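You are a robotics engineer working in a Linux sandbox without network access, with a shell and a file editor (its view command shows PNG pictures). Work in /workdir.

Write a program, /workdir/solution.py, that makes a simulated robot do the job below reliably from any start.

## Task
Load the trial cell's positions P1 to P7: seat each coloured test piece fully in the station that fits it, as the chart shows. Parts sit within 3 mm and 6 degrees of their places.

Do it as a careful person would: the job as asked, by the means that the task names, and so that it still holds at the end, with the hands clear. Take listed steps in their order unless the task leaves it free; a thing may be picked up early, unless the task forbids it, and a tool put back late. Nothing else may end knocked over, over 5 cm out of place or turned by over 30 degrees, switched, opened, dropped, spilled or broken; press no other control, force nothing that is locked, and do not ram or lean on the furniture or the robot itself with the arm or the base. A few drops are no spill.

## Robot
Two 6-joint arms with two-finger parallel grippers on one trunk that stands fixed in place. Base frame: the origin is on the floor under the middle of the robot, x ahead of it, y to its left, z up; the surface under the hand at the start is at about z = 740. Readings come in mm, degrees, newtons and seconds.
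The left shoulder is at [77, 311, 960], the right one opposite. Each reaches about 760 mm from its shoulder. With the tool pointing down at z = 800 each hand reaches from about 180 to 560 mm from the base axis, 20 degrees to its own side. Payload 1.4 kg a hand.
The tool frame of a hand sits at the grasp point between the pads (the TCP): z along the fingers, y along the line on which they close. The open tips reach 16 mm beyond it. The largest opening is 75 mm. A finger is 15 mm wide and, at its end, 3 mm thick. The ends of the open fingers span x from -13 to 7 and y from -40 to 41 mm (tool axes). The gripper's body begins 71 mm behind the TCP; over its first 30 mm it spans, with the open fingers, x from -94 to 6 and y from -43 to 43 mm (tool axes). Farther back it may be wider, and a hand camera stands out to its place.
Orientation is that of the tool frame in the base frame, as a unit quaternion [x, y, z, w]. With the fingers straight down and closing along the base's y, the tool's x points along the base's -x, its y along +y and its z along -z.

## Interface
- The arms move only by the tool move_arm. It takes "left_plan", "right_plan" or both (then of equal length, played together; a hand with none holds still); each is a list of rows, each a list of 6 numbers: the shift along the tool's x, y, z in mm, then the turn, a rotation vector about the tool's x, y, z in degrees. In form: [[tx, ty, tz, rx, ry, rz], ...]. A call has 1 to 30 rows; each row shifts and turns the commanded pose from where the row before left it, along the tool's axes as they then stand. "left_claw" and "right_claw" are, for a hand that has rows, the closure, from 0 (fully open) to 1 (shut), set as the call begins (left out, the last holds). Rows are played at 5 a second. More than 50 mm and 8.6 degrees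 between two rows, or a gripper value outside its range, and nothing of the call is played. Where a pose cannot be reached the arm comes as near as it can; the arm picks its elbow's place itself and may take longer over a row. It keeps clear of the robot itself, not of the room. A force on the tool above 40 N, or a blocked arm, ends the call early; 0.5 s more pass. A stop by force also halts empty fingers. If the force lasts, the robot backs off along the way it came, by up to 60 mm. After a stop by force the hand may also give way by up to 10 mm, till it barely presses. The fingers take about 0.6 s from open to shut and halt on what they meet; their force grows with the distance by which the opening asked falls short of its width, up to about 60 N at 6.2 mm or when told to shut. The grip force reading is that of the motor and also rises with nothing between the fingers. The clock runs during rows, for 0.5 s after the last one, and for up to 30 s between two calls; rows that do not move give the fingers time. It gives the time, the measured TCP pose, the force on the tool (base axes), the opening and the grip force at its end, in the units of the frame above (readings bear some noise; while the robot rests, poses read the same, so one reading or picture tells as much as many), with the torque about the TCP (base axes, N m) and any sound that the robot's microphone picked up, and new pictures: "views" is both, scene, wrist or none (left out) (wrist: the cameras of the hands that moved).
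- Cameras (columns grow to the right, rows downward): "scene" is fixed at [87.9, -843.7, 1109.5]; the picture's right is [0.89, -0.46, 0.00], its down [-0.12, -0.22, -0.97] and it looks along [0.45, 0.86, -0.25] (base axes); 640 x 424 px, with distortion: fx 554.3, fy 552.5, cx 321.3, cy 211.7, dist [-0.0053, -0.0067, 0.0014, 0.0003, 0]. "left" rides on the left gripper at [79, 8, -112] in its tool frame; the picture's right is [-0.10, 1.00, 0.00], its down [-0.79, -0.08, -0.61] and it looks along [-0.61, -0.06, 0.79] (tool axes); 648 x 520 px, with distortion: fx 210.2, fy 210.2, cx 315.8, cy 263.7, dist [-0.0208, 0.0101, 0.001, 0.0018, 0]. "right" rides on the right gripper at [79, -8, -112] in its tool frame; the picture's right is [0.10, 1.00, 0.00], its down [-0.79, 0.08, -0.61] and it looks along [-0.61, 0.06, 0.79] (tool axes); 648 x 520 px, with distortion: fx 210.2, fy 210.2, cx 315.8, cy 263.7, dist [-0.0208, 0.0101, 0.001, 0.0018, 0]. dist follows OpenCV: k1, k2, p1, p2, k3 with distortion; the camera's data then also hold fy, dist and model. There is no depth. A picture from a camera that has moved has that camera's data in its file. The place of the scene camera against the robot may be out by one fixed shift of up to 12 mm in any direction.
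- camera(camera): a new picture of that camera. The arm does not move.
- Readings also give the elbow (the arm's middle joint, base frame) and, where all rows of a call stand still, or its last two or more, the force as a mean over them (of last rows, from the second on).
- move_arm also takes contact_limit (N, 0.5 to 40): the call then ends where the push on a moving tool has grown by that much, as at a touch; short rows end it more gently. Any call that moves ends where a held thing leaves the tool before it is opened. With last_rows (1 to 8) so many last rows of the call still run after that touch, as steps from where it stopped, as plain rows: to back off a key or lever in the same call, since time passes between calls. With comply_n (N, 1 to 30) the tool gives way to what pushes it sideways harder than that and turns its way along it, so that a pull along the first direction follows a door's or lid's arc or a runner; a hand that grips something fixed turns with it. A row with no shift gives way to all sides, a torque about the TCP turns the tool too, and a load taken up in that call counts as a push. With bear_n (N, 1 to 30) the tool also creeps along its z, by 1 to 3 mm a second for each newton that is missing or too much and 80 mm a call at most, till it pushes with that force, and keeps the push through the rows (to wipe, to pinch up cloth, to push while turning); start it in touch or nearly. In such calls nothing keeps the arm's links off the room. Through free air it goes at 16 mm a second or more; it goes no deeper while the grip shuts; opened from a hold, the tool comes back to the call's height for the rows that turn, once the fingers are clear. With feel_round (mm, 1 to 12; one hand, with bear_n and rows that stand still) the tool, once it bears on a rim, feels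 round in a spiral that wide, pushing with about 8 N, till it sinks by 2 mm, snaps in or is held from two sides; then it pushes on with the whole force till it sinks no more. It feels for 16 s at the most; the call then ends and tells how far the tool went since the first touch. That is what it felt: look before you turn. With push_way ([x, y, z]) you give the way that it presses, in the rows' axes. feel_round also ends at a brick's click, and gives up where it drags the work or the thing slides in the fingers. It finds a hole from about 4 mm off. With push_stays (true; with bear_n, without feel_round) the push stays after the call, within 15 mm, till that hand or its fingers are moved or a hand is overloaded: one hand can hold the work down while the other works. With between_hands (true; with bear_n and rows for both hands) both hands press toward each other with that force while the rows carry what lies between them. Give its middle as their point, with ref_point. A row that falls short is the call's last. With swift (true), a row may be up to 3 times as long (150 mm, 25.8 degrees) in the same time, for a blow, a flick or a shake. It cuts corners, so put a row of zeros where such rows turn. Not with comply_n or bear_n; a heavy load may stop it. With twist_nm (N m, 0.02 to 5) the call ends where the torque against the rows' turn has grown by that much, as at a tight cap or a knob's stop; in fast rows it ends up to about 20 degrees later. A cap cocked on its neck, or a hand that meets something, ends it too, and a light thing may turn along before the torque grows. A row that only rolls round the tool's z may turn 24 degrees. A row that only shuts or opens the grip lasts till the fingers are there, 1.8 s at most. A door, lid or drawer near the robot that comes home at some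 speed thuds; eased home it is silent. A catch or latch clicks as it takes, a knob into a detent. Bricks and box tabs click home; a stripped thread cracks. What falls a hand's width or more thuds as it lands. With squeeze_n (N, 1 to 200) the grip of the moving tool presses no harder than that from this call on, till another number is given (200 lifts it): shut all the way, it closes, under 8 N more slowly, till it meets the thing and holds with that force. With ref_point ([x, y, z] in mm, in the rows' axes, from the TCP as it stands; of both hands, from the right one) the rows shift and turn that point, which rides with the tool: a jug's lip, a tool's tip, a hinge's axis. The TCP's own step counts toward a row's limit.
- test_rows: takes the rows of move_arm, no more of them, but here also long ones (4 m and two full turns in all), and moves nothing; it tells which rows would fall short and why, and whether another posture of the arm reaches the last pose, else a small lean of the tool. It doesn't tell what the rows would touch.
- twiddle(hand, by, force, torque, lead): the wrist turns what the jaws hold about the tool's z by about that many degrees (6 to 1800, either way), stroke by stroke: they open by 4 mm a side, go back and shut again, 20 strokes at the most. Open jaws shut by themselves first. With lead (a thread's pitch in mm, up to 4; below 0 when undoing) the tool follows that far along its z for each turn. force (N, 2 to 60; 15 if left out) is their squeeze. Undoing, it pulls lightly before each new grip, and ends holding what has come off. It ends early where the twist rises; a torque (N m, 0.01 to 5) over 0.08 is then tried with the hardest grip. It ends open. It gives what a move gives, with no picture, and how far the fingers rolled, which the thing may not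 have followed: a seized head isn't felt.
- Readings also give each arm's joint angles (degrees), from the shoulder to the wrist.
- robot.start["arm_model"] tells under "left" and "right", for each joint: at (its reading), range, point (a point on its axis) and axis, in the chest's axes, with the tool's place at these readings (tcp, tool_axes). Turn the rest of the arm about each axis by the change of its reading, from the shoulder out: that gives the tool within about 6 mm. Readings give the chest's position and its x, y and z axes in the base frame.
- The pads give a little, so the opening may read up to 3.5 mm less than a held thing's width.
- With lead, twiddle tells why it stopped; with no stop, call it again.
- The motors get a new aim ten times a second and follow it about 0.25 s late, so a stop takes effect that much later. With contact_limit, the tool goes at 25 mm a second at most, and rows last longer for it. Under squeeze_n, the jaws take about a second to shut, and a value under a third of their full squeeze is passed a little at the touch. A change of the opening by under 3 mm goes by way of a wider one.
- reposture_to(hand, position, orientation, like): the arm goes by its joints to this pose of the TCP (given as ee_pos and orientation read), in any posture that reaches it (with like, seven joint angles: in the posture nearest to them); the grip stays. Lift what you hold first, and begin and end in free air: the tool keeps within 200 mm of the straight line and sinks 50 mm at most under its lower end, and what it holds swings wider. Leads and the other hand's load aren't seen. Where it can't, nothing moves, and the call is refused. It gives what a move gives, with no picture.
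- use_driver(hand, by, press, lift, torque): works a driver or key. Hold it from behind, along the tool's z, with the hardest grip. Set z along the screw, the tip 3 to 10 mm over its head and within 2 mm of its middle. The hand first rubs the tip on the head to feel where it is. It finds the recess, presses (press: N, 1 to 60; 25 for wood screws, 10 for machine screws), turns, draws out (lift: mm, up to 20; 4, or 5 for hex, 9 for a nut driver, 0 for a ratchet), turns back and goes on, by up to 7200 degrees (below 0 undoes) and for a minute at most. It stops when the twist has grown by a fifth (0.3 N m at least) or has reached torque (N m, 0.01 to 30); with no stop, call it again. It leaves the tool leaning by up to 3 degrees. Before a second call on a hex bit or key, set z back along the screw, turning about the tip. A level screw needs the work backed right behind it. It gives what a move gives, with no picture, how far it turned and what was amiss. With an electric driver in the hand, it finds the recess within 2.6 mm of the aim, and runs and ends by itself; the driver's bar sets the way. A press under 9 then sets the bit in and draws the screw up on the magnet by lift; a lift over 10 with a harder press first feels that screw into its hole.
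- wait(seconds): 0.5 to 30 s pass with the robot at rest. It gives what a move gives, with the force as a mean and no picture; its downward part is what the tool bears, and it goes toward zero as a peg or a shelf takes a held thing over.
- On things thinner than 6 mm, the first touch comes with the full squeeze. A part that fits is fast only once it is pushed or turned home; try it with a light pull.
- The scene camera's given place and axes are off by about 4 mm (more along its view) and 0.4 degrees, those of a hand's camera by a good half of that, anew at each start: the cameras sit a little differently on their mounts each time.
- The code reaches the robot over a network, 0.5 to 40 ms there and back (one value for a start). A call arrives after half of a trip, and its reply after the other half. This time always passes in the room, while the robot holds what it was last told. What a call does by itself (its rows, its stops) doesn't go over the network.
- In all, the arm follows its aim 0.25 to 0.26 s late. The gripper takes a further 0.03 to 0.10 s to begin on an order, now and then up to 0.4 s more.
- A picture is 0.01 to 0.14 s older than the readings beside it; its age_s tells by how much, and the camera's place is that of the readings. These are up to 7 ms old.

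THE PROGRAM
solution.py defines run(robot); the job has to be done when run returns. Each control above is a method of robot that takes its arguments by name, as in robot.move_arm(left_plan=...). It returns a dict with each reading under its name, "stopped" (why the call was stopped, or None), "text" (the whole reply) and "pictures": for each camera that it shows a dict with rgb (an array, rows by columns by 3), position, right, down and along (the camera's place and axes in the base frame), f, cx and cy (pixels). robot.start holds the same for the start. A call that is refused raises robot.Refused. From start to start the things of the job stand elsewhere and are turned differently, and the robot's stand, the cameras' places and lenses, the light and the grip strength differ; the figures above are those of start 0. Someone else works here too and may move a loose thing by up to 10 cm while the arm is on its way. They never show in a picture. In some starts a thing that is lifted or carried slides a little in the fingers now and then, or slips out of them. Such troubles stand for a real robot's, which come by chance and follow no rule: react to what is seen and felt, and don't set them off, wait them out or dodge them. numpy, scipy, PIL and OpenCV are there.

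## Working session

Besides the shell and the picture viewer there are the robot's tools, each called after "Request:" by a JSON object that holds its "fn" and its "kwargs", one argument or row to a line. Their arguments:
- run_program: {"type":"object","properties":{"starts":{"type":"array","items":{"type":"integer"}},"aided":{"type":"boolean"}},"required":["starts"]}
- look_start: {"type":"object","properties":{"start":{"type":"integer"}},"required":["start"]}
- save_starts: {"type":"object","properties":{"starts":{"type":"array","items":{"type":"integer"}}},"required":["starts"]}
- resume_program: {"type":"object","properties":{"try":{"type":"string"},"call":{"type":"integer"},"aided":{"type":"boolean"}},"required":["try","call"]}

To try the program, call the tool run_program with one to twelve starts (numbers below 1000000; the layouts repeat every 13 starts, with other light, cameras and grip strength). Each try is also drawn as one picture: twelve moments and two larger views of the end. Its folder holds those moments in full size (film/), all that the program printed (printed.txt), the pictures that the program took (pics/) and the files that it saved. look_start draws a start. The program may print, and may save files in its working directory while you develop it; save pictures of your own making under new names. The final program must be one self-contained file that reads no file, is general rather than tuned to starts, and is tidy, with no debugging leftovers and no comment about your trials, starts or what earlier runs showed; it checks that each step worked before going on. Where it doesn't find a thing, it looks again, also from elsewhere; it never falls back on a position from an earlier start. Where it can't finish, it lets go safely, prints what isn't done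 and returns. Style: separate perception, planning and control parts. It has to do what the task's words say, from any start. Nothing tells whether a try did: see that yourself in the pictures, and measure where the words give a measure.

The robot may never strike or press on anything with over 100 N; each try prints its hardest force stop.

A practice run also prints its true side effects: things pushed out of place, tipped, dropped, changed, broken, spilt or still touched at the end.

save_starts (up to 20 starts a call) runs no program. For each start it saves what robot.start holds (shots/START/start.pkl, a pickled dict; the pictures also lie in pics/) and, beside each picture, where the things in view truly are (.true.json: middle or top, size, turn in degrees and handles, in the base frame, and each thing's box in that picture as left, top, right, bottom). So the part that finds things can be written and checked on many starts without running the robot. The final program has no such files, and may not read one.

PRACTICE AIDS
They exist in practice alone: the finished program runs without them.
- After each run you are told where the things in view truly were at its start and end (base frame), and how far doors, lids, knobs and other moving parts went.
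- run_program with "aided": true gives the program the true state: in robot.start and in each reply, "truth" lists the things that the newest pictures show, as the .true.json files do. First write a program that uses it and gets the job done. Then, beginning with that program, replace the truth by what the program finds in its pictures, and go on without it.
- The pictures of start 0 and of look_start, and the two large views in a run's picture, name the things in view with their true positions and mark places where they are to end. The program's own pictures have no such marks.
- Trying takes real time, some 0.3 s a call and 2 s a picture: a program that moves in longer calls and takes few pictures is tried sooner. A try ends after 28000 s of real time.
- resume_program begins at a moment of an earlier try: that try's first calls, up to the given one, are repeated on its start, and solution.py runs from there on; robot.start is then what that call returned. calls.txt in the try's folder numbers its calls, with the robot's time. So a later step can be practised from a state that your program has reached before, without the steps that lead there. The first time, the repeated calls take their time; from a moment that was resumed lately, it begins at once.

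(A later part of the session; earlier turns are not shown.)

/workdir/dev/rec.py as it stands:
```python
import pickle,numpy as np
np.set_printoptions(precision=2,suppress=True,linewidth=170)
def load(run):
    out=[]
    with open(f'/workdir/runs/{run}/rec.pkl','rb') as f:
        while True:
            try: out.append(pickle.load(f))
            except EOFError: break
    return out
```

```bash
cd /workdir && grep -n "key" runs/027_start61/log.txt | head -40; awk '/GRIP purple/{f=1} f{print} /MISHAP/{if(f) exit}' runs/027_start61/log.txt | grep -v "^ *[0-9.]* v[0-9]" | cut -c1-170 | head -120
```

```text
18:  60.7    purple key [444.9 269.2 750.7] 0.91 1.8
24:  85.0   spot purple key 0.76 [-62.5 320.   12.5   0.    0.1 158.2]
199: 487.3 PLAN purple key right lean 60 w44+24 c3.2 [-65.1 314.6  33.2] -> None
201: 496.5   spot purple key 0.87 [-62.3 320.   12.3   0.2   0.  157.9]
203: 499.3   track purple key 0.69 [-61.5 319.4  12.3   0.2   0.2 158.4] 
204: 499.3   spot purple key 0.86 [-62.5 318.1  11.5  -0.    0.1 -10.1]
205: 499.3   pick purple key h28 [  0.6   2.3   3.5  -0.   -0.4 -12.6]
207: 506.3   track purple key 0.84 [-62.8 319.2  11.9   0.1   0.  166.6] 
208: 506.3   pick purple key h0 [ 0.6 -0.6  0.4 -0.5 -0.3  2.8]
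209: 507.9 GRIP purple key 44.8 want 44 at [15.3  0.6 14.7]
352: 724.8 MISHAP the purple key does not go into its station
361: 768.9   STATION purple key q0.00 g2.1 [ 0.  0.  0.  0. -0. -0.] 
362: 768.9 PLAN purple key right lean 35 w44+24 c2.5 [ -40.8 -356.1   30.9] -> None
364: 775.9   spot purple key 0.87 [ -39.9 -357.1   12.4   -0.    -0.2   21.5]
366: 777.9   track purple key 0.88 [ -40.3 -357.5   13.     0.2   -0.1   21.6] 
367: 777.9   pick purple key h29 [ 0.6 -1.3  2.6  0.1 -0.5 -0.1]
369: 783.9   track purple key 0.94 [ -40.2 -358.    13.1    0.4   -0.    22.1] 
370: 783.9   pick purple key h0 [-0.2 -0.   1.3  0.2 -0.1 -0.6]
371: 785.4 GRIP purple key 43.1 want 44 at [10.1  0.1 17.5]
389: 833.3   STATION purple key q0.94 g0.9 [-0.9 -0.2  0.8  0.9 -1.   0.1] 
426: 920.6   STATION purple key q0.95 g1.4 [-0.5 -0.2 -0.   0.1 -0.6  0.2] 
 507.9 GRIP purple key 44.8 want 44 at [15.3  0.6 14.7]
 510.0   held q0.72 chg [-0.6  0.1  1.   0.1  0.2  0. ]  [-61.2 317.9  65.1] 
 532.8   held q0.73 chg [-0.  -0.1  0.3  0.1  1.3  0. ]  [ 92.6 -89.1 111.8] 
 538.0   held q0.68 chg [-1.8  0.6  2.7  0.1 -0.3  0.1]  [ 96.4 -95.4  94.3] 
 538.0   line_up [-1.5 -1.8 10.1 -0.5  0.   0.4] F [0.4, -0.2, -1.5]
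 544.6   held q0.68 chg [-1.1  0.5  2.  -0.   0.3  0.4]  [ 99.3 -97.5  97.9] 
 544.6   line_up [ 1.   0.8 13.  -0.  -0.3 -0.7] F [0.9, 0.2, -0.7]
 546.8   held q0.72 chg [-0.9  0.4  1.7 -0.1 -0.   0.4]  [ 98.7 -95.8  96.4] 
 546.8   line_up [-0.9  0.2 12.  -0.2  0.  -0.1] F [0.6, 1.4, -1.0]
 554.5   held q0.74 chg [-0.7  0.4  1.5 -0.1  0.4  0.4]  [ 98.9 -96.5  96.7] 
 554.5   line_up [-0.2  0.4 12.1 -0.3 -0.1 -0.3] F [1.2, -0.1, -2.1]
 558.2   lowered [-1.7  0.4  1.4 -0.1  0.1 -0.2] F [-3.6, -2.1, 3.1]
 561.0   pressed [-1.9  3.  16.2  1.   0.6 -0.3] F [-1.0, 0.0, -0.1]
 563.7   pressed [-2.5  2.9 16.3  1.1  0.6 -0.2] F [0.6, 1.2, 0.7]
 563.7   held q0.73 chg [-1.5  0.5  2.   0.2 -0.4 -0.2]  [ 99.2 -96.2  85.5] 
 563.7   inside [-1.7  3.6 16.4  1.2  0.6 -0.3] F [0.6, 1.2, 0.7]
 568.5   held q0.84 chg [-1.7  0.4  2.   0.1 -0.4 -0.1]  [ 94.6 -96.4  91.8] 
 568.5   line_up [-0.8 -3.1  7.4 -0.5  0.   0.2] F [0.8, 0.4, -1.9]
 573.4   held q0.67 chg [-0.3  0.2  0.9 -0.   0.   0.3]  [ 99.3 -98.2  97.5] 
 573.4   line_up [ 1.7  1.  12.5  0.4 -0.2 -0.9] F [-0.6, 0.0, -1.4]
 577.4   held q0.74 chg [-0.4  0.2  1.1  0.   0.1  0.2]  [ 97.9 -95.6  95.2] 
 577.4   line_up [-1.3 -0.3 10.9  0.1  0.1  0. ] F [0.1, 0.2, -1.2]
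 580.3   held q0.73 chg [-0.   0.2  0.4 -0.1  0.7  0.3]  [ 98.1 -97.4  95.9] 
 580.3   line_up [ 0.7 -0.  11.2  0.1 -0.1 -0.5] F [1.7, 1.0, -0.9]
 584.0   lowered [ 0.9  0.6  1.4  0.3  0.  -0.5] F [-4.2, -1.9, 2.8]
 586.7   pressed [-0.2  3.2 16.   0.8  0.4 -0.3] F [-0.4, 0.3, 0.9]
 589.5   pressed [-1.3  4.7 16.2  1.3  0.4 -0.2] F [0.6, 1.0, 2.2]
 589.5   held q0.74 chg [-1.1  0.3  1.4  0.1 -0.2 -0.1]  [100.3 -96.9  85.8] 
 589.5   inside [-0.8  4.8 16.5  1.4  0.4 -0.3] F [0.6, 1.0, 2.2]
 594.4   held q0.75 chg [-0.2  0.2  0.8 -0.   0.1  0.3]  [ 96.2 -96.5  95. ] 
 594.4   line_up [-0.4 -0.2 10.5 -0.1 -0.1  0.2] F [2.2, 0.7, -1.3]
 596.5   lowered [-0.1  0.2  1.3 -0.   0.1  0.1] F [-2.4, -0.8, 1.1]
 599.2   pressed [-1.1  1.6 16.6  0.9  0.2 -0.2] F [-1.3, 0.4, 1.3]
 602.0   pressed [-2.1  4.2 15.7  1.2  0.5 -0.2] F [1.2, 1.0, 0.6]
 604.7   pressed [-2.5  5.4 15.8  1.7  0.8 -0.2] F [-0.7, 0.2, 1.4]
 604.7   held q0.74 chg [-0.9  0.2  1.1  0.2 -0.1 -0.1]  [ 99.2 -96.1  85.4] 
 604.7   inside [-1.8  3.9 16.3  1.8  0.7 -0.3] F [-0.7, 0.2, 1.4]
 609.7   held q0.74 chg [-0.2  0.1  0.6 -0.  -0.2  0.2]  [100.9 -94.2  95.8] 
 609.7   line_up [-2.6  0.8 11.9  0.1  0.3  0.3] F [0.0, -0.7, -1.8]
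 611.7   held q0.72 chg [-0.1  0.2  0.4 -0.   0.5  0.3]  [100.2 -96.7  95.6] 
 611.7   line_up [ 0.1  0.2 11.  -0.1 -0.1 -0.2] F [-0.4, -1.1, -1.4]
 613.9   lowered [-0.   0.2  1.3  0.  -0.1 -0.2] F [-3.5, -1.8, 1.9]
 616.6   pressed [-1.4  2.1 16.4  0.9  0.2 -0.2] F [-0.3, 0.9, 1.6]
 619.4   pressed [-2.   3.6 16.1  1.2  0.5 -0.2] F [0.2, 0.5, 0.8]
 619.4   held q0.74 chg [-0.9  0.2  0.8  0.1 -0.3 -0.1]  [101.3 -96.1  85.7] 
 619.4   inside [-1.7  5.8 16.6  1.3  0.5 -0.3] F [0.2, 0.5, 0.8]
 624.2   held q0.76 chg [0.3 0.1 0.  0.  0.2 0.2]  [ 96.5 -97.2  93.6] 
 624.2   line_up [ 0.1 -1.4  8.9 -0.2  0.1 -0.1] F [0.8, 0.1, -1.4]
 627.1   held q0.76 chg [-0.   0.1  0.4  0.   0.3  0.2]  [ 98.8 -97.1  96.1] 
 627.1   line_up [ 0.3  0.6 11.4  0.2  0.  -0.2] F [0.8, 0.9, -1.1]
 629.2   lowered [ 0.8  1.2  1.3  0.4  0.1 -0.3] F [-1.0, -0.6, 1.6]
 631.9   pressed [-0.2  2.3 15.3  0.8  0.1 -0.2] F [-1.2, 0.3, 1.1]
 634.6   pressed [-0.7  2.2 15.3  1.   0.1 -0.1] F [-2.9, 0.5, 2.9]
 634.6   held q0.89 chg [-1.2  0.3  1.   0.2 -0.5 -0.2]  [ 97.8 -97.3  85.2] 
 634.6   inside [-0.5  2.1 15.8  1.   0.1  2.9] F [-2.9, 0.5, 2.9]
 639.7   held q0.79 chg [ 0.6  0.1 -0.5 -0.1  1.   0.5]  [ 97.2 -95.3  92.6] 
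 639.7   line_up [-1.7 -0.5  8.5  0.1 -0.1  0.6] F [1.8, 1.6, -2.0]
 645.4   held q0.73 chg [ 0.2  0.  -0.1 -0.1  1.1  0.3]  [ 98.6 -98.   95.2] 
 645.4   line_up [ 1.4  0.7 10.3  0.3 -0.4 -0.4] F [1.1, 0.2, -0.7]
 647.6   held q0.75 chg [-0.   0.   0.1 -0.   0.   0.2]  [ 97.9 -96.6  93.9] 
 647.6   line_up [-0.3  0.   9.4  0.1 -0.2  0.2] F [-0.4, 0.2, -1.6]
 649.5   lowered [-0.   0.3  1.3  0.2 -0.2  0.2] F [-3.5, -1.4, 2.5]
 652.2   pressed [ 0.6  2.6 16.4  0.9  0.1 -0.3] F [2.0, 1.4, 0.4]
 654.9   pressed [-0.6  3.8 15.5  0.9  0.1 -0.3] F [-0.8, 0.2, 0.8]
 657.6   pressed [-1.3  4.6 15.4  1.5  0.7 -0.4] F [-1.0, 2.6, 2.2]
 657.6   held q0.73 chg [-0.8  0.1  0.8  0.1 -0.6 -0.1]  [100.2 -95.9  85.4] 
 657.6   inside [-2.   4.7 16.4  1.6  0.7 -3.4] F [-1.0, 2.6, 2.2]
 662.9   held q0.78 chg [ 0.3  0.1 -0.2 -0.1  0.7  0.4]  [ 97.8 -99.7  95. ] 
 662.9   line_up [ 1.3 -0.3  9.6 -0.1  0.3 -0.4] F [0.4, 0.7, -1.5]
 666.8   held q0.71 chg [-0.   0.1  0.2 -0.   0.2  0.3]  [ 98.3 -99.7  95.6] 
 666.8   line_up [ 1.3  0.1 10.3  0.   0.3 -0.4] F [1.2, 0.3, -1.0]
 667.9   held q0.76 chg [ 0.1  0.  -0.  -0.1  0.8  0.3]  [ 98.3 -99.2  95.5] 
 667.9   line_up [ 0.7  0.1 10.3 -0.   0.4 -0.3] F [1.0, 0.9, -1.1]
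 670.0   lowered [ 1.1  0.3  1.3  0.1  0.6 -0.4] F [-2.3, -0.9, 2.2]
 672.7   pressed [ 0.8  2.2 16.3  0.6  0.  -0.6] F [1.0, 1.9, -0.2]
 675.4   pressed [ 0.   3.9 15.5  1.2  0.2 -0.6] F [1.4, 1.3, 1.0]
 678.1   pressed [-1.6  5.2 15.7  1.8  0.6 -0.6] F [0.5, 0.3, 1.4]
 678.1   held q0.72 chg [-0.7  0.1  0.6  0.1  0.4 -0.1]  [100.8 -97.4  85.9] 
 678.1   inside [-0.3  5.5 16.5  1.9  0.5 -0.6] F [0.5, 0.3, 1.4]
 683.2   held q0.77 chg [ 0.2 -0.   0.  -0.  -0.2  0.3]  [ 96.2 -94.7  93.6] 
 683.2   line_up [-0.8 -1.6  9.6 -0.1 -0.   0.1] F [0.1, 0.3, -1.5]
 684.5   held q0.76 chg [ 0.1  0.1 -0.  -0.   0.4  0.3]  [ 97.6 -95.6  95.5] 
 684.5   line_up [ 0.4 -0.4 11.2  0.2 -0.1 -0.4] F [1.2, 1.5, -1.3]
 686.6   lowered [-0.  -0.5  1.5  0.3  0.  -0.4] F [-2.5, -1.0, 2.5]
 689.3   pressed [-1.   2.4 15.8  0.7 -0.  -0.4] F [1.4, 1.2, 0.3]
 692.0   pressed [-1.9  4.2 15.6  1.5  0.7 -0.3] F [0.4, 1.6, 0.9]
 692.0   held q0.78 chg [-0.5  0.1  0.4  0.1  0.1 -0. ]  [ 99.8 -94.6  84.9] 
 692.0   inside [-3.3  4.4 16.3  1.6  0.6 -0.3] F [0.4, 1.6, 0.9]
 697.0   held q0.79 chg [ 0.1 -0.   0.  -0.   0.3  0.3]  [ 92.1 -96.2  92.4] 
 697.0   line_up [-1.1 -2.3  8.  -0.2  0.1  0.2] F [-1.7, -0.5, -1.2]
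 699.0   held q0.78 chg [ 0.2  0.  -0.2 -0.   0.4  0.3]  [ 94.4 -97.   95.4] 
 699.0   line_up [-0.1 -0.3 10.7  0.3  0.  -0.5] F [-0.2, -0.2, -0.3]
 702.5   lowered [-1.3  0.1  1.8  0.6  0.2 -0.5] F [-4.6, -1.7, 3.3]
 705.3   pressed [-1.3  1.9 16.6  0.7  0.2 -0.4] F [0.9, 0.9, -1.1]
 708.0   pressed [-2.1  4.  16.8  1.1  0.3 -0.3] F [0.3, 2.0, 1.2]
 708.0   held q0.74 chg [-0.9  0.1  0.7  0.2 -0.3 -0.3]  [ 96.6 -95.9  86.2] 
 708.0   inside [-1.7  1.  17.2  1.2  0.3 -0.3] F [0.3, 2.0, 1.2]
 712.8   held q0.76 chg [ 0.2 -0.1  0.1 -0.  -0.2  0.2]  [100.2 -94.8  93.9] 
 712.8   line_up [-1.9 -1.2  9.8 -0.  -0.1  0.1] F [1.5, -0.2, -1.9]
 715.6   held q0.79 chg [ 0.3  0.1 -0.3 -0.1  0.7  0.4]  [101.6 -96.6  96. ] 
 715.6   line_up [ 0.2  0.  11.5  0.2 -0.3 -0.6] F [-0.4, 0.4, -1.3]
 717.7   lowered [-0.2  0.3  1.2  0.4 -0.1 -0.6] F [-3.0, -0.6, 1.4]
 720.4   pressed [-1.4  2.9 16.2  0.9  0.3 -0.2] F [-0.8, 0.2, -0.1]
 723.1   pressed [-1.4  3.1 15.9  1.2  0.4 -0.1] F [0.0, 0.4, 1.6]
 723.1   held q0.74 chg [-0.8  0.1  0.6  0.2  0.1 -0.2]  [102.5 -96.2  85.8] 
 723.1   inside [-1.5  6.9 16.7  1.3  0.3 -0.2] F [0.0, 0.4, 1.6]
 724.8 MISHAP the purple key does not go into its station
```

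```bash
cd /workdir && grep -h "MISHAP" runs/02[3-7]*/log.txt | sed 's/^ *[0-9.]* //' | sort | uniq -c | sort -rn; grep -c SLID runs/027*/log.txt; grep -n -B12 -A12 "not where it was" runs/027_start53/log.txt | cut -c1-170
```

```text
      3 MISHAP the right arm was stopped: stopped in row 9 (right hand): the held thing left the tool; the commanded pose is now the measured one
      1 MISHAP the right arm was stopped: stopped in row 10 (right hand): the held thing left the tool; the commanded pose is now the measured one
      1 MISHAP the purple key is not where it was
      1 MISHAP the purple key does not go into its station
      1 MISHAP the left arm was stopped: stopped in row 9 (left hand): the held thing left the tool; the commanded pose is now the measured one
      1 MISHAP the left arm was stopped: stopped in row 10 (left hand): the held thing left the tool; the commanded pose is now the measured one
      1 MISHAP the jaws did not close on the purple key
      1 MISHAP the green bush is not where it was
      1 MISHAP the blue block does not go into its station
runs/027_start52/log.txt:0
runs/027_start53/log.txt:0
runs/027_start54/log.txt:0
runs/027_start55/log.txt:0
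runs/027_start56/log.txt:0
runs/027_start57/log.txt:0
runs/027_start58/log.txt:1
runs/027_start59/log.txt:5
runs/027_start60/log.txt:0
runs/027_start61/log.txt:2
runs/027_start62/log.txt:0
runs/027_start63/log.txt:0
75- 202.7   pressed [-1.   0.3  5.3  0.1  0.5 -0.1] F [2.0, 1.2, -0.8]
76- 206.1   pressed [-0.8 -0.1 -0.   0.2  0.4 -0.2] F [1.0, 0.9, 2.3]
77- 206.1 v28 r q0.79 n676 [ 0.3 -0.6  0.3  0.1 -0.1  0. ] 
78- 206.1   held q0.85 chg [-1.1  0.2  1.3  0.1 -0.2  0. ]  [ 95.8 109.4  84.8] 
79- 206.1   inside [-0.8 -0.2  0.8  0.2  0.4 -0.3] F [1.0, 0.9, 2.3]
80- 211.7 v29 r q0.84 n539 [-0.1  0.3  1.5  0.1 -0.2  0. ] 
81- 211.7   STATION blue block q0.96 g0.8 [-0.2 -0.2  0.7 -0.2 -1.3 -0.1] 
82- 211.7 PLAN green bush right lean 40 w34+24 c1.0 [-190.1 -258.2   16.9] -> None
83- 220.0 v30 r q0.83 n1785 [-1.3 -0.9 -1.3 -0.1 -0.1  0. ] 
84- 220.0   spot green bush 0.61 [-227.5 -322.    10.8   -0.     0.2   -2.1]
85- 220.0   track green bush 0.00 [-188.6 -258.2   10.2    0.2    0.    -0.6] 
86- 220.0   spot green bush 0.61 [-227.5 -322.    10.8   -0.     0.2   -2.1]
87: 220.0 MISHAP the green bush is not where it was
88- 230.0 v31 r q0.83 n907 [-0.2 -0.5 -0.4  0.  -0.  -0.1] 
89- 230.0   STATION green bush q0.00 g2.5 [0. 0. 0. 0. 0. 0.] 
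90- 230.0   spot green bush 0.73 [-227.4 -321.4   10.7   -0.     0.3    0.8]
91- 230.0 PLAN green bush right lean 40 w34+24 c0.9 [-228.9 -321.1   17.4] -> None
92- 236.0 v32 r q0.77 n1575 [-1.7  0.6 -0.5  0.1  0.1 -0.1] 
93- 236.0   spot green bush 0.81 [-227.7 -321.5   10.3    0.1    0.3    0.6]
94- 238.0 v33 r q0.76 n1545 [-1.2  0.5 -0.2  0.   0.1 -0. ] 
95- 238.0   track green bush 0.85 [-227.6 -321.5   10.3    0.1    0.5    0.5] 
96- 238.0   pick green bush h39 [ 1.1  0.6  3.1 -0.  -0.2  0.3]
97- 242.2 v34 r q0.65 n1288 [-1.3  0.7 -0.1 -0.2 -0.  -0. ] 
98- 242.2   track green bush 0.88 [-227.  -321.2    9.9    0.2    0.5    0.5] 
99- 242.2   pick green bush h0 [1.1 0.4 1.  0.1 0.2 0.4]
```

```bash
cd /workdir && grep -h "GRIP" runs/02[3-7]*/log.txt | awk '{for(i=1;i<=NF;i++) if($i=="want"){printf "%s %s %.1f\n",$4,$(i+1),$(i-1)-$(i+1)}}' | sort -k1,1 -k2,2n -k3,3n | awk '{k=$1" "$2; a[k]=a[k]" "$3} END{for(k in a) print k":"a[k]}' | sort
```

```text
block 28: -1.0 -0.9 -0.9 -0.8 -0.8 -0.8 -0.7 -0.7 -0.7 -0.7 -0.6 -0.6 -0.6 -0.6 -0.6 -0.5 -0.5 -0.5 -0.5 -0.5 -0.4 -0.4 -0.4
block 38.5: -1.4
bush 34: -1.4 -1.2 -1.2 -1.2 -1.1 -1.1 -1.1 -1.0 -1.0 -1.0 -1.0 -1.0 -1.0 -0.9 -0.9 -0.9 -0.9 -0.8 -0.7 -0.7 -0.7
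key 16: -0.9 -0.8 -0.8 -0.8 -0.6 -0.5 -0.5 -0.2
key 44.43258800929714: -29.1
key 44: -0.9 -0.9 -0.8 -0.8 -0.8 -0.7 -0.7 -0.7 -0.7 -0.7 -0.6 -0.6 -0.6 -0.6 -0.5 -0.5 -0.5 -0.5 -0.5 -0.4 -0.4 -0.4 -0.4 -0.3 0.8
key 46.0: -1.4 -0.8
link 24: -1.0 -0.9 -0.9 -0.8 -0.8 -0.8 -0.8 -0.7 -0.7 -0.7 -0.6 -0.5 -0.5 -0.4 -0.4 -0.4 -0.4 -0.3 -0.3
link 64: -0.6
plug 26: -0.9 -0.9 -0.8 -0.8 -0.8 -0.7 -0.7 -0.7 -0.7 -0.7 -0.7 -0.6 -0.6 -0.6 -0.6 -0.5 -0.5 -0.5 -0.5 -0.4
shaft 30: -1.3 -1.2 -1.2 -1.2 -1.1 -1.1 -1.1 -1.1 -1.1 -1.0 -1.0 -1.0 -1.0 -1.0 -1.0 -1.0 -1.0 -0.9 -0.9 -0.9 -0.9 -0.9 -0.9 -0.9 -0.9 -0.9 -0.9 -0.9 -0.9 -0.9 -0.9 -0.9 -0.9 -0.9 -0.9 -0.8 -0.8 -0.8 -0.8 -0.8 -0.8 -0.8 -0.8 -0.8 -0.8 -0.8 -0.8 -0.8 -0.8 -0.8 -0.7 -0.7 -0.7 -0.7 -0.7 -0.7 -0.7 -0.7 -0.7 -0.7 -0.7 -0.7 -0.7 -0.7 -0.7 -0.7 -0.7 -0.7 -0.7 -0.7 -0.7 -0.7 -0.7 -0.7 -0.7 -0.7 -0.6 -0.6 -0.6 -0.6 -0.6 -0.6 -0.6 -0.6 -0.6 -0.6 -0.6 -0.6 -0.6 -0.6 -0.6 -0.6 -0.6 -0.6 -0.6 -0.6 -0.6 -0.6 -0.6 -0.6 -0.5 -0.5 -0.5 -0.5 -0.5 -0.5 -0.5 -0.5 -0.5 -0.5 -0.5 -0.5 -0.5 -0.5 -0.5 -0.5 -0.5 -0.5 -0.5 -0.5 -0.5 -0.4 -0.4 -0.4 -0.4 -0.4 -0.4 -0.4 -0.4 -0.3 -0.3 -0.3 -0.2 -0.2 0.0 0.0
slug 34: -2.0 -1.9 -1.9 -1.8 -1.7 -1.6 -1.6 -1.6 -1.6 -1.6 -1.5 -1.4 -1.3 -1.2 -1.1 -1.1 -1.0 -1.0 -0.9 -0.7
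```

```bash
cd /workdir && grep -B14 -A8 "did not close" runs/027_start53/log.txt | cut -c1-170; ls runs/027_start61/dbg | grep key | head -12; grep -l "left the tool" runs/02[3-7]*/log.txt
```

```text
 414.2 v57 l q0.82 n1047 [-0.2  1.8  0.   0.2 -0.3 -0.1] 
 414.2   STATION orange shaft q0.93 g0.8 [ 0.1 -0.   0.3 -0.3  0.6  0.8] 
 414.2 PLAN purple key left lean 60 w44+12 c23.4 [153.7 279.7  30.7] -> [-190.  120.   12.]
 424.4 v58 l q0.70 n419 [-1.7 -1.3  2.2  0.1 -0.2 -0.4] 
 424.4   spot purple key 0.83 [164.9 279.5  12.2  -0.3  -0.2 106.1]
 426.9 v59 l q0.66 n390 [-0.9 -0.3  1.4  0.  -0.1 -0.2] 
 426.9   track purple key 0.67 [166.2 279.   11.1  -0.5  -0.1 104.8] 
 426.9   spot purple key 0.78 [166.5 278.9  10.9  -0.1   0.  104.2]
 426.9   pick purple key h31 [-1.9 -1.7  5.3 -0.4 -0.4  1.9]
 434.3 NOTE creep [ 0.   0.1  1.2 -1.8  0.1  0.1]
 438.3 v60 l q0.70 n251 [-0.2 -0.4  1.2 -0.  -0.3 -0.2] 
 438.3   track purple key 0.80 [168.2 277.8  11.   -0.    0.  103.3] 
 438.3   pick purple key h0 [-1.1  1.4  2.1  0.1 -1.4  1.9]
 439.7 GRIP purple key 15.3 want 44.43258800929714 at [12.4 -1.3 17.6]
 439.7 MISHAP the jaws did not close on the purple key
 455.9 v61 l q0.84 n839 [-0.9 -0.3  0.1 -0.   0.   0. ] 
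 455.9   STATION purple key q0.00 g2.0 [ 0.  0.  0.  0. -0. -0.] 
 455.9 PLAN purple key left lean 65 w16+24 c14.3 [153.7 284.7  36.3] -> [-190.   80.   12.]
 462.3 v62 l q0.67 n401 [-0.  -1.5  0.6 -0.1  0.  -0.3] 
 462.3   spot purple key 0.73 [167.9 280.8  12.2   0.2   0.1 159.7]
 464.4 v63 l q0.71 n412 [ 0.2 -0.6  0.7  0.  -0.1 -0.1] 
 464.4   track purple key 0.88 [163.8 281.9  13.1   0.2   0.1 157.9] 
 464.4   pick purple key h24 [ 3.5 -2.   0.3 -0.2 -0.2  1.8]
002_v11_spot_key.jpg
059_v68_spot_key.jpg
060_v69_track_key.jpg
061_v69_spot_key.jpg
062_v70_track_key.jpg
063_v71_held_key.jpg
064_v72_held_key.jpg
065_v73_held_key.jpg
066_v74_held_key.jpg
067_v75_held_key.jpg
068_v76_held_key.jpg
069_v77_held_key.jpg
runs/023_start35/log.txt
runs/023_start38/log.txt
runs/023_start40/log.txt
runs/024_start35/log.txt
runs/025_start35/log.txt
```

```bash
cd /workdir && cat dev/replay.py; cat dev/ed.py; cat dev/sm.py; cat dev/vw.py
```

```text
"""replays the recorded views of a run through the current Observer.hand_view"""
import sys,types,time; sys.path.insert(0,'/workdir/dev')
from vw import *
def observer(V):
    ob=Observer.__new__(Observer);ob.places={};ob.sightings={};ob.hints={};ob.calibration=Calibration();ob.scene_pose=None
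    ob.arms={h:types.SimpleNamespace(hand=h) for h in SIDES};ob.whites={};ob.mounts={}
    for n in (1,2): setarm(ob,V[n])
    ob.guess_cell([ob.view(V[n]['hand'],pic(V[n])) for n in (1,2)]);return ob
def pic(d):
    p=dict(d['pic']);p['rgb']=cv2.imdecode(p['png'],1);return p
def setarm(ob,d):
    h=d['hand'];a=ob.arms[h];a.joints=d['q'];a.lag=np.clip(d['q']-d['c'],-2*FRICTION,2*FRICTION);a.opening=d['op'];ob.whites[h]=d['white'];ob.mounts[h]=d['mount']
if __name__=='__main__':
    V=views(sys.argv[1]);ob=observer(V)
    last={}
    def hook(kind,*a):
        if kind=='fit': last['fit']=a[0]
    sol.dbg=hook
    for n in range(1,int(sys.argv[2])+1):
        d=V[n];setarm(ob,d);h=d['hand'];a=ob.arms[h]
        e,cov=ob.calibration.camera(h,a.joints,a.lag,ob.mounts[h]);t=time.time()
        v=ob.hand_view(h,pic(d));f=last['fit']
        print(n,h[0],f'q{f.quality:.2f} n{f.count}',vector_of(inv(e)@v.pose).round(1),'sd',np.sqrt(np.diag(cov)).round(1),v.registered,f'{time.time()-t:.1f}s')
    c=ob.calibration;print(c.values[:6],c.values[6:15],c.values[21:30])
def edit(p,*pairs):
    p='/workdir/'+p;s=open(p).read()
    for a,b in pairs:
        assert s.count(a)==1,(p,a,s.count(a))
        s=s.replace(a,b)
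    open(p,'w').write(s)
def between(p,a,b,new):
    p='/workdir/'+p;s=open(p).read();i=s.index(a);j=s.index(b,i) if b else len(s)
    open(p,'w').write(s[:i]+new+s[j:])
"""condensed log: python3 dev/sm.py 014 [start]"""
import sys,glob,re,numpy as np
def nums(l): return [float(x) for x in re.search(r'\[([^\]]*)\]',l).group(1).replace(',',' ').split()]
for d in sorted(glob.glob(f'/workdir/runs/{sys.argv[1]}_start{sys.argv[2] if len(sys.argv)>2 else "*"}')):
    print('==',d.split('/')[-1]);cur=''
    for l in open(d+'/log.txt'):
        w=l.split()
        if len(w)<2: continue
        k=w[1]
        if k=='PLAN':
            if cur: print(cur)
            cur=f"{float(w[0]):4.0f} {w[3]} {w[4][0]} l{w[6]} {w[7]} {w[8]}"+('' if l.strip().endswith('None') else ' RELAY')+' '
        elif k=='pick': cur+='p' if 'h0' in l else 'h'
        elif k=='GRIP': cur+=f' G{w[4]} '
        elif k=='held':
            if 'SLID' in l: cur+='[slid %s]'%' '.join('%.0f'%x for x in nums(l))
            elif float(w[2][1:])<.6: cur+='?'
        elif k=='line_up': cur+='u'
        elif k=='lowered': cur+=' L%.0f'%nums(l)[2]
        elif k=='pressed': cur+=' %.0f'%nums(l)[2]
        elif k=='inside': cur+=' in(%.1f %.1f %.1f) '%tuple(nums(l)[:3])
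        elif k=='STATION': cur+=(f' S{w[3][:2]}{w[4][2:]}(%.1f'%nums(l)[2]+(' r%.0f %s)'%(nums(l)[3],w[-1][:5]) if 'shaft' in l else ')')) if w[4]!='q0.00' else ' S-'
        elif k in('MISHAP','STOP','NOTE'): cur+=f'\n   !!{l.strip()[:150]}\n     '
        elif 'UNREG' in l: cur+='~'
    print(cur);print(open(d+'/printed.txt').read()[-300:] if glob.glob(d+'/printed.txt') else 'running')
"""python3 dev/vw.py RUN n1 n2 .. -> v/g.png : whole pictures of these views with the cell's edges"""
import sys; sys.path.insert(0,'/workdir/dev')
from rec import *; import sol; from sol import *
def views(run):
    out={}
    for r in load(run):
        if r[1]=='view':
            _,_,n,h,pic,wh,pose,info,reg,mount,q,c,op,pl,vals=r
            out[n]=dict(t=r[0],hand=h,pic=pic,white=wh,pose=pose,reg=reg,mount=mount,q=q,c=c,op=op,places={p:pl[p.name] for p in PIECES if p.name in pl},vals=vals)
    return out
def make(d):
    pic=dict(d['pic']);pic['rgb']=cv2.imdecode(pic['png'],1);v=View(pic,d['white']);v.pose=d['pose'];v.registered=d['reg']
    v.robot=[s.placed(inv(d['mount'])) for s in hand_solids(d['op'])];return v
def draw(v,shapes,k=1):
    im=(255*(v.image.clip(0,255)/255)**.7).astype(np.uint8);im=cv2.resize(im,None,fx=k,fy=k,interpolation=cv2.INTER_CUBIC)
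    for shape,P,col in shapes:
        pts=shape.edges_seen_from((inv(P)@v.pose)[:3,3])[0];loc=carry(inv(v.pose)@P,pts);ok=v.shows(loc)
        for s in v.robot: ok&=~s.hides(np.zeros(3),loc)
        for p in (v.pixels(loc[ok])+.5)*k-.5: cv2.circle(im,tuple((p*8).astype(int)),3,col,-1,cv2.LINE_AA,3)
    return im
if __name__=='__main__':
    V=views(sys.argv[1]);ims=[]
    for n in map(int,sys.argv[2:]):
        v=make(V[n]);ims.append(draw(v,[(CELL,EYE,(0,255,255))]+[(p.shape,P,(0,255,0)) for p,P in V[n]['places'].items()]))
    while len(ims)%2 and len(ims)>1: ims.append(ims[0]*0)
    cv2.imwrite('/workdir/v/g.png',(np.vstack([np.hstack(ims[k:k+2]) for k in range(0,len(ims),2)]))[...,::-1])
```

```bash
cd /workdir && cat src/10_geometry.py
```

```text
"""Load the trial cell: seat the seven test pieces in their stations P1 to P7.

Lengths are in mm and angles in degrees; poses are 4 x 4 matrices. The work is planned in the cell
frame: its origin is on the plate between P3 and P5, x points to the rail, y to P1, z up.
The file has six parts: geometry, models, perception, planning, control and the job itself.
"""
from contextlib import suppress
from dataclasses import dataclass, field, replace
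from functools import cached_property, partial
from itertools import chain, islice, product

import cv2
import numpy as np
from numpy.linalg import inv, norm
from scipy.ndimage import maximum_filter1d
from scipy.spatial import ConvexHull
from scipy.spatial.transform import Rotation

# ======================================================================================== geometry

X, Y, Z = range(3)
EYE = np.eye(4)
UP = np.array([0., 0., 1.])


def unit(vectors):
    return vectors / np.maximum(norm(vectors, axis=-1, keepdims=True), 1e-9)


def dot(a, b):
    return (a * b).sum(-1)


def ramp(value, zero, one):
    """Rises from 0 to 1 as the value goes from `zero` to `one`."""
    return np.clip((value - zero) / (one - zero), 0, 1)


def shift(x=0., y=0., z=0.):
    offset = np.stack(np.broadcast_arrays(x, y, z), -1)
    pose = np.tile(EYE, offset.shape[:-1] + (1, 1))
    pose[..., :3, 3] = offset
    return pose


def spin(axis, degrees):
    angle = np.radians(degrees)
    i, j = (axis + 1) % 3, (axis + 2) % 3
    pose = np.tile(EYE, np.shape(angle) + (1, 1))
    pose[..., i, i] = pose[..., j, j] = np.cos(angle)
    pose[..., j, i], pose[..., i, j] = np.sin(angle), -np.sin(angle)
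    return pose


def pose_of(vector):
    """Pose from six numbers: a shift and a rotation vector."""
    vector = np.asarray(vector, float)
    pose = shift(vector[..., 0], vector[..., 1], vector[..., 2])
    turns = Rotation.from_rotvec(vector[..., 3:].reshape(-1, 3), degrees=True)
    pose[..., :3, :3] = turns.as_matrix().reshape(vector.shape[:-1] + (3, 3))
    return pose


def vector_of(pose):
    turns = Rotation.from_matrix(pose[..., :3, :3].reshape(-1, 3, 3)).as_rotvec(degrees=True)
    return np.concatenate([pose[..., :3, 3], turns.reshape(pose.shape[:-2] + (3,))], -1)


def carry(pose, points):
    return points @ np.swapaxes(pose[..., :3, :3], -1, -2) + pose[..., None, :3, 3]


def moved(pose, offset):
    """The pose shifted by an offset that is given in the outer frame."""
    return shift(*np.moveaxis(np.asarray(offset, float), -1, 0)) @ pose


def changed(pose, change):
    """The pose shifted, and turned about its own origin, by a change in the outer frame's axes."""
    middle = shift(*pose[:3, 3])
    return middle @ change @ inv(middle) @ pose


def line_between(start, end, step=8.):
    """Poses along a straight line."""
    change = vector_of(inv(start) @ end)
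    count = int(max(norm(change[:3]) / step, norm(change[3:]) / 2)) + 1
    return start @ pose_of(np.arange(count + 1)[:, None] / count * change)


def way_across(way, axis):
    """The direction nearest to a way that is square to an axis."""
    return unit(way - dot(way, axis)[..., None] * axis)


def spread(*deviations):
    return np.diag(np.square(np.array(deviations, float)))


def with_slopes(function, values, step=.01):
    """A function's result at the values, and its slopes against each of them."""
    count = values.shape[-1]
    results = function(values[..., None, :] + step * np.eye(count + 1, count, -1))
    return results[..., 0, :], np.swapaxes(results[..., 1:, :] - results[..., :1, :], -1, -2) / step


def least_squares(slopes, wanted, noise, freedom):
    """The change for which slopes @ change comes nearest to what is wanted, each in its own measure."""
    gain = spread(*freedom) @ slopes.T
    return gain @ np.linalg.solve(slopes @ gain + spread(*noise), wanted)


def random_search(misfit, centres, draws, kept, first_spread, spreads):
    """Poses with a low misfit, the best first: the best of many draws, improved in ever finer random steps."""
    random = np.random.default_rng(0)
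    poses = centres @ pose_of(random.normal(0, 1, (draws, 6)) * first_spread)
    poses = poses[np.argsort(misfit(poses))[:kept]]
    for size in spreads:
        trials = poses @ pose_of(np.r_[np.zeros((1, 1, 6)), random.normal(0, 1, (19, 1, 6)) * size])
        poses = trials[misfit(trials).argmin(0), np.arange(kept)]
    return poses[np.argsort(misfit(poses))]


SIDES = {"left": 1, "right": -1}
JOINT_RANGE = np.array([[-148, -88, 22, -88, 2, -118], [173, 118, 175, 88, 178, 118]], float)
PARKED = np.array([-33., 6., 93., 81., 90., -32.])
SHOULDER, SHOULDER_OUT = np.array([60., 300., 960.]), 20.
UPPER_ARM, FOREARM, FOREARM_RISE, WRIST_LINK = 264., 245., 60., 74.
WRIST_TO_TOOL = shift(166.3, 0, -44) @ spin(Y, 90)


def other_hand(hand):
    return "left" if hand == "right" else "right"


def shoulder_of(hand):
    return SHOULDER * [1, SIDES[hand], 1]


def arm_frames(hand, joints):
    """Base-frame poses of the elbow, the two wrist joints and the tool."""
    side, q = SIDES[hand], np.moveaxis(np.asarray(joints, float), -1, 0)
    upper = shift(*shoulder_of(hand)) @ spin(Z, -side * q[0]) @ shift(SHOULDER_OUT) @ spin(Y, q[1])
    elbow = upper @ shift(z=UPPER_ARM) @ spin(Y, q[2] - 90)
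    bend = elbow @ shift(FOREARM, 0, FOREARM_RISE) @ spin(Y, q[3])
    wrist = bend @ shift(WRIST_LINK) @ spin(Z, side * (q[4] - 90))
    return elbow, bend, wrist, wrist @ spin(X, -side * q[5]) @ WRIST_TO_TOOL


def tool_at(hand, joints):
    return arm_frames(hand, joints)[-1]


def joints_for(hand, tool):
    """Joint angles for base-frame tool poses; NaN where the arm is too short."""
    side = SIDES[hand]
    wrist = tool @ inv(WRIST_TO_TOOL)
    x, y, z = np.moveaxis(wrist[..., :3, 3] - shoulder_of(hand), -1, 0)
    heading = np.degrees(np.arctan2(y, x))
    local = spin(Z, -heading) @ wrist
    pitch = np.arctan2(-local[..., 2, 0], local[..., 0, 0])
    yaw = np.arcsin(np.clip(local[..., 1, 0], -1, 1))
    roll = np.arctan2(-local[..., 1, 2], local[..., 1, 1])
    out = np.hypot(x, y) - SHOULDER_OUT - WRIST_LINK * np.cos(pitch)
    up = z + WRIST_LINK * np.sin(pitch)
    lower = np.hypot(FOREARM, FOREARM_RISE)
    cosine = (out ** 2 + up ** 2 - UPPER_ARM ** 2 - lower ** 2) / (2 * UPPER_ARM * lower)
    fold = np.arccos(np.where(np.abs(cosine) <= 1, cosine, np.nan))
    lean = np.arctan2(out, up) - np.arctan2(lower * np.sin(fold), UPPER_ARM + lower * cosine)
    elbow = fold + np.arctan2(FOREARM_RISE, FOREARM)
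    rest = [lean, elbow, pitch - lean - elbow + np.pi / 2, np.pi / 2 + side * yaw, -side * roll]
    return np.stack([-side * heading, *np.degrees(rest)], -1)


def joint_room(joints):
    """Distance of the tightest joint from the end of its range; below 0 if out of reach."""
    room = np.minimum(joints - JOINT_RANGE[0], JOINT_RANGE[1] - joints).min(-1)
    return np.nan_to_num(room, nan=-1.)


class Solid:
    """A convex body, given by points that span it."""

    def __init__(self, corners, planes=None):
        if planes is None:
            planes = np.unique(ConvexHull(corners).equations.round(4), axis=0)
        self.corners, self.planes = corners, planes
        self.low, self.high = corners.min(0), corners.max(0)
        self.middle = (self.low + self.high) / 2
        self.radius = norm(corners - self.middle, axis=1).max()

    def placed(self, pose):
        return Solid(carry(pose, self.corners), self.planes @ inv(pose))

    def distance(self, points):
        """A lower bound of the distance from the body; below 0 inside it."""
        return (points @ self.planes[:, :3].T + self.planes[:, 3]).max(-1)

    def hides(self, eye, points):
        """Whether the body stands between each point and the eye."""
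        length = norm(eye - points, axis=1)
        way, toward = (eye - points) / length[:, None], self.middle - points
        nearest = np.clip(dot(toward, way), 0, length)[:, None] * way
        hidden = norm(toward - nearest, axis=1) < self.radius
        if hidden.any():
            slope = way[hidden] @ self.planes[:, :3].T
            slope[np.abs(slope) < 1e-9] = 1e-9
            meet = -(points[hidden] @ self.planes[:, :3].T + self.planes[:, 3]) / slope
            enter = np.where(slope < 0, meet, 0).max(1)
            leave = np.minimum(np.where(slope > 0, meet, np.inf).min(1), length[hidden])
            hidden[hidden] = leave > np.maximum(enter, 1.5)
        return hidden


def circle(radius, corners=32, phase=0.):
    angles = np.radians(phase) + 2 * np.pi * np.arange(corners) / corners
    return radius * np.c_[np.cos(angles), np.sin(angles)]


def rectangle(length, width, cut=0.):
    a, b = length / 2, width / 2
    half = [[a, cut - b], [a, b - cut], [a - cut, b], [cut - a, b]] if cut else [[a, -b], [a, b]]
    return np.vstack([half, -np.array(half)])


def at_height(outline, z):
    return np.c_[outline, np.full(len(outline), float(z))]


def grid(xs, ys, zs):
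    return np.stack(np.meshgrid(xs, ys, zs, indexing="ij"), -1).reshape(-1, 3).astype(float)


def block(xs, ys, zs):
    return Solid(grid(xs, ys, zs))
```

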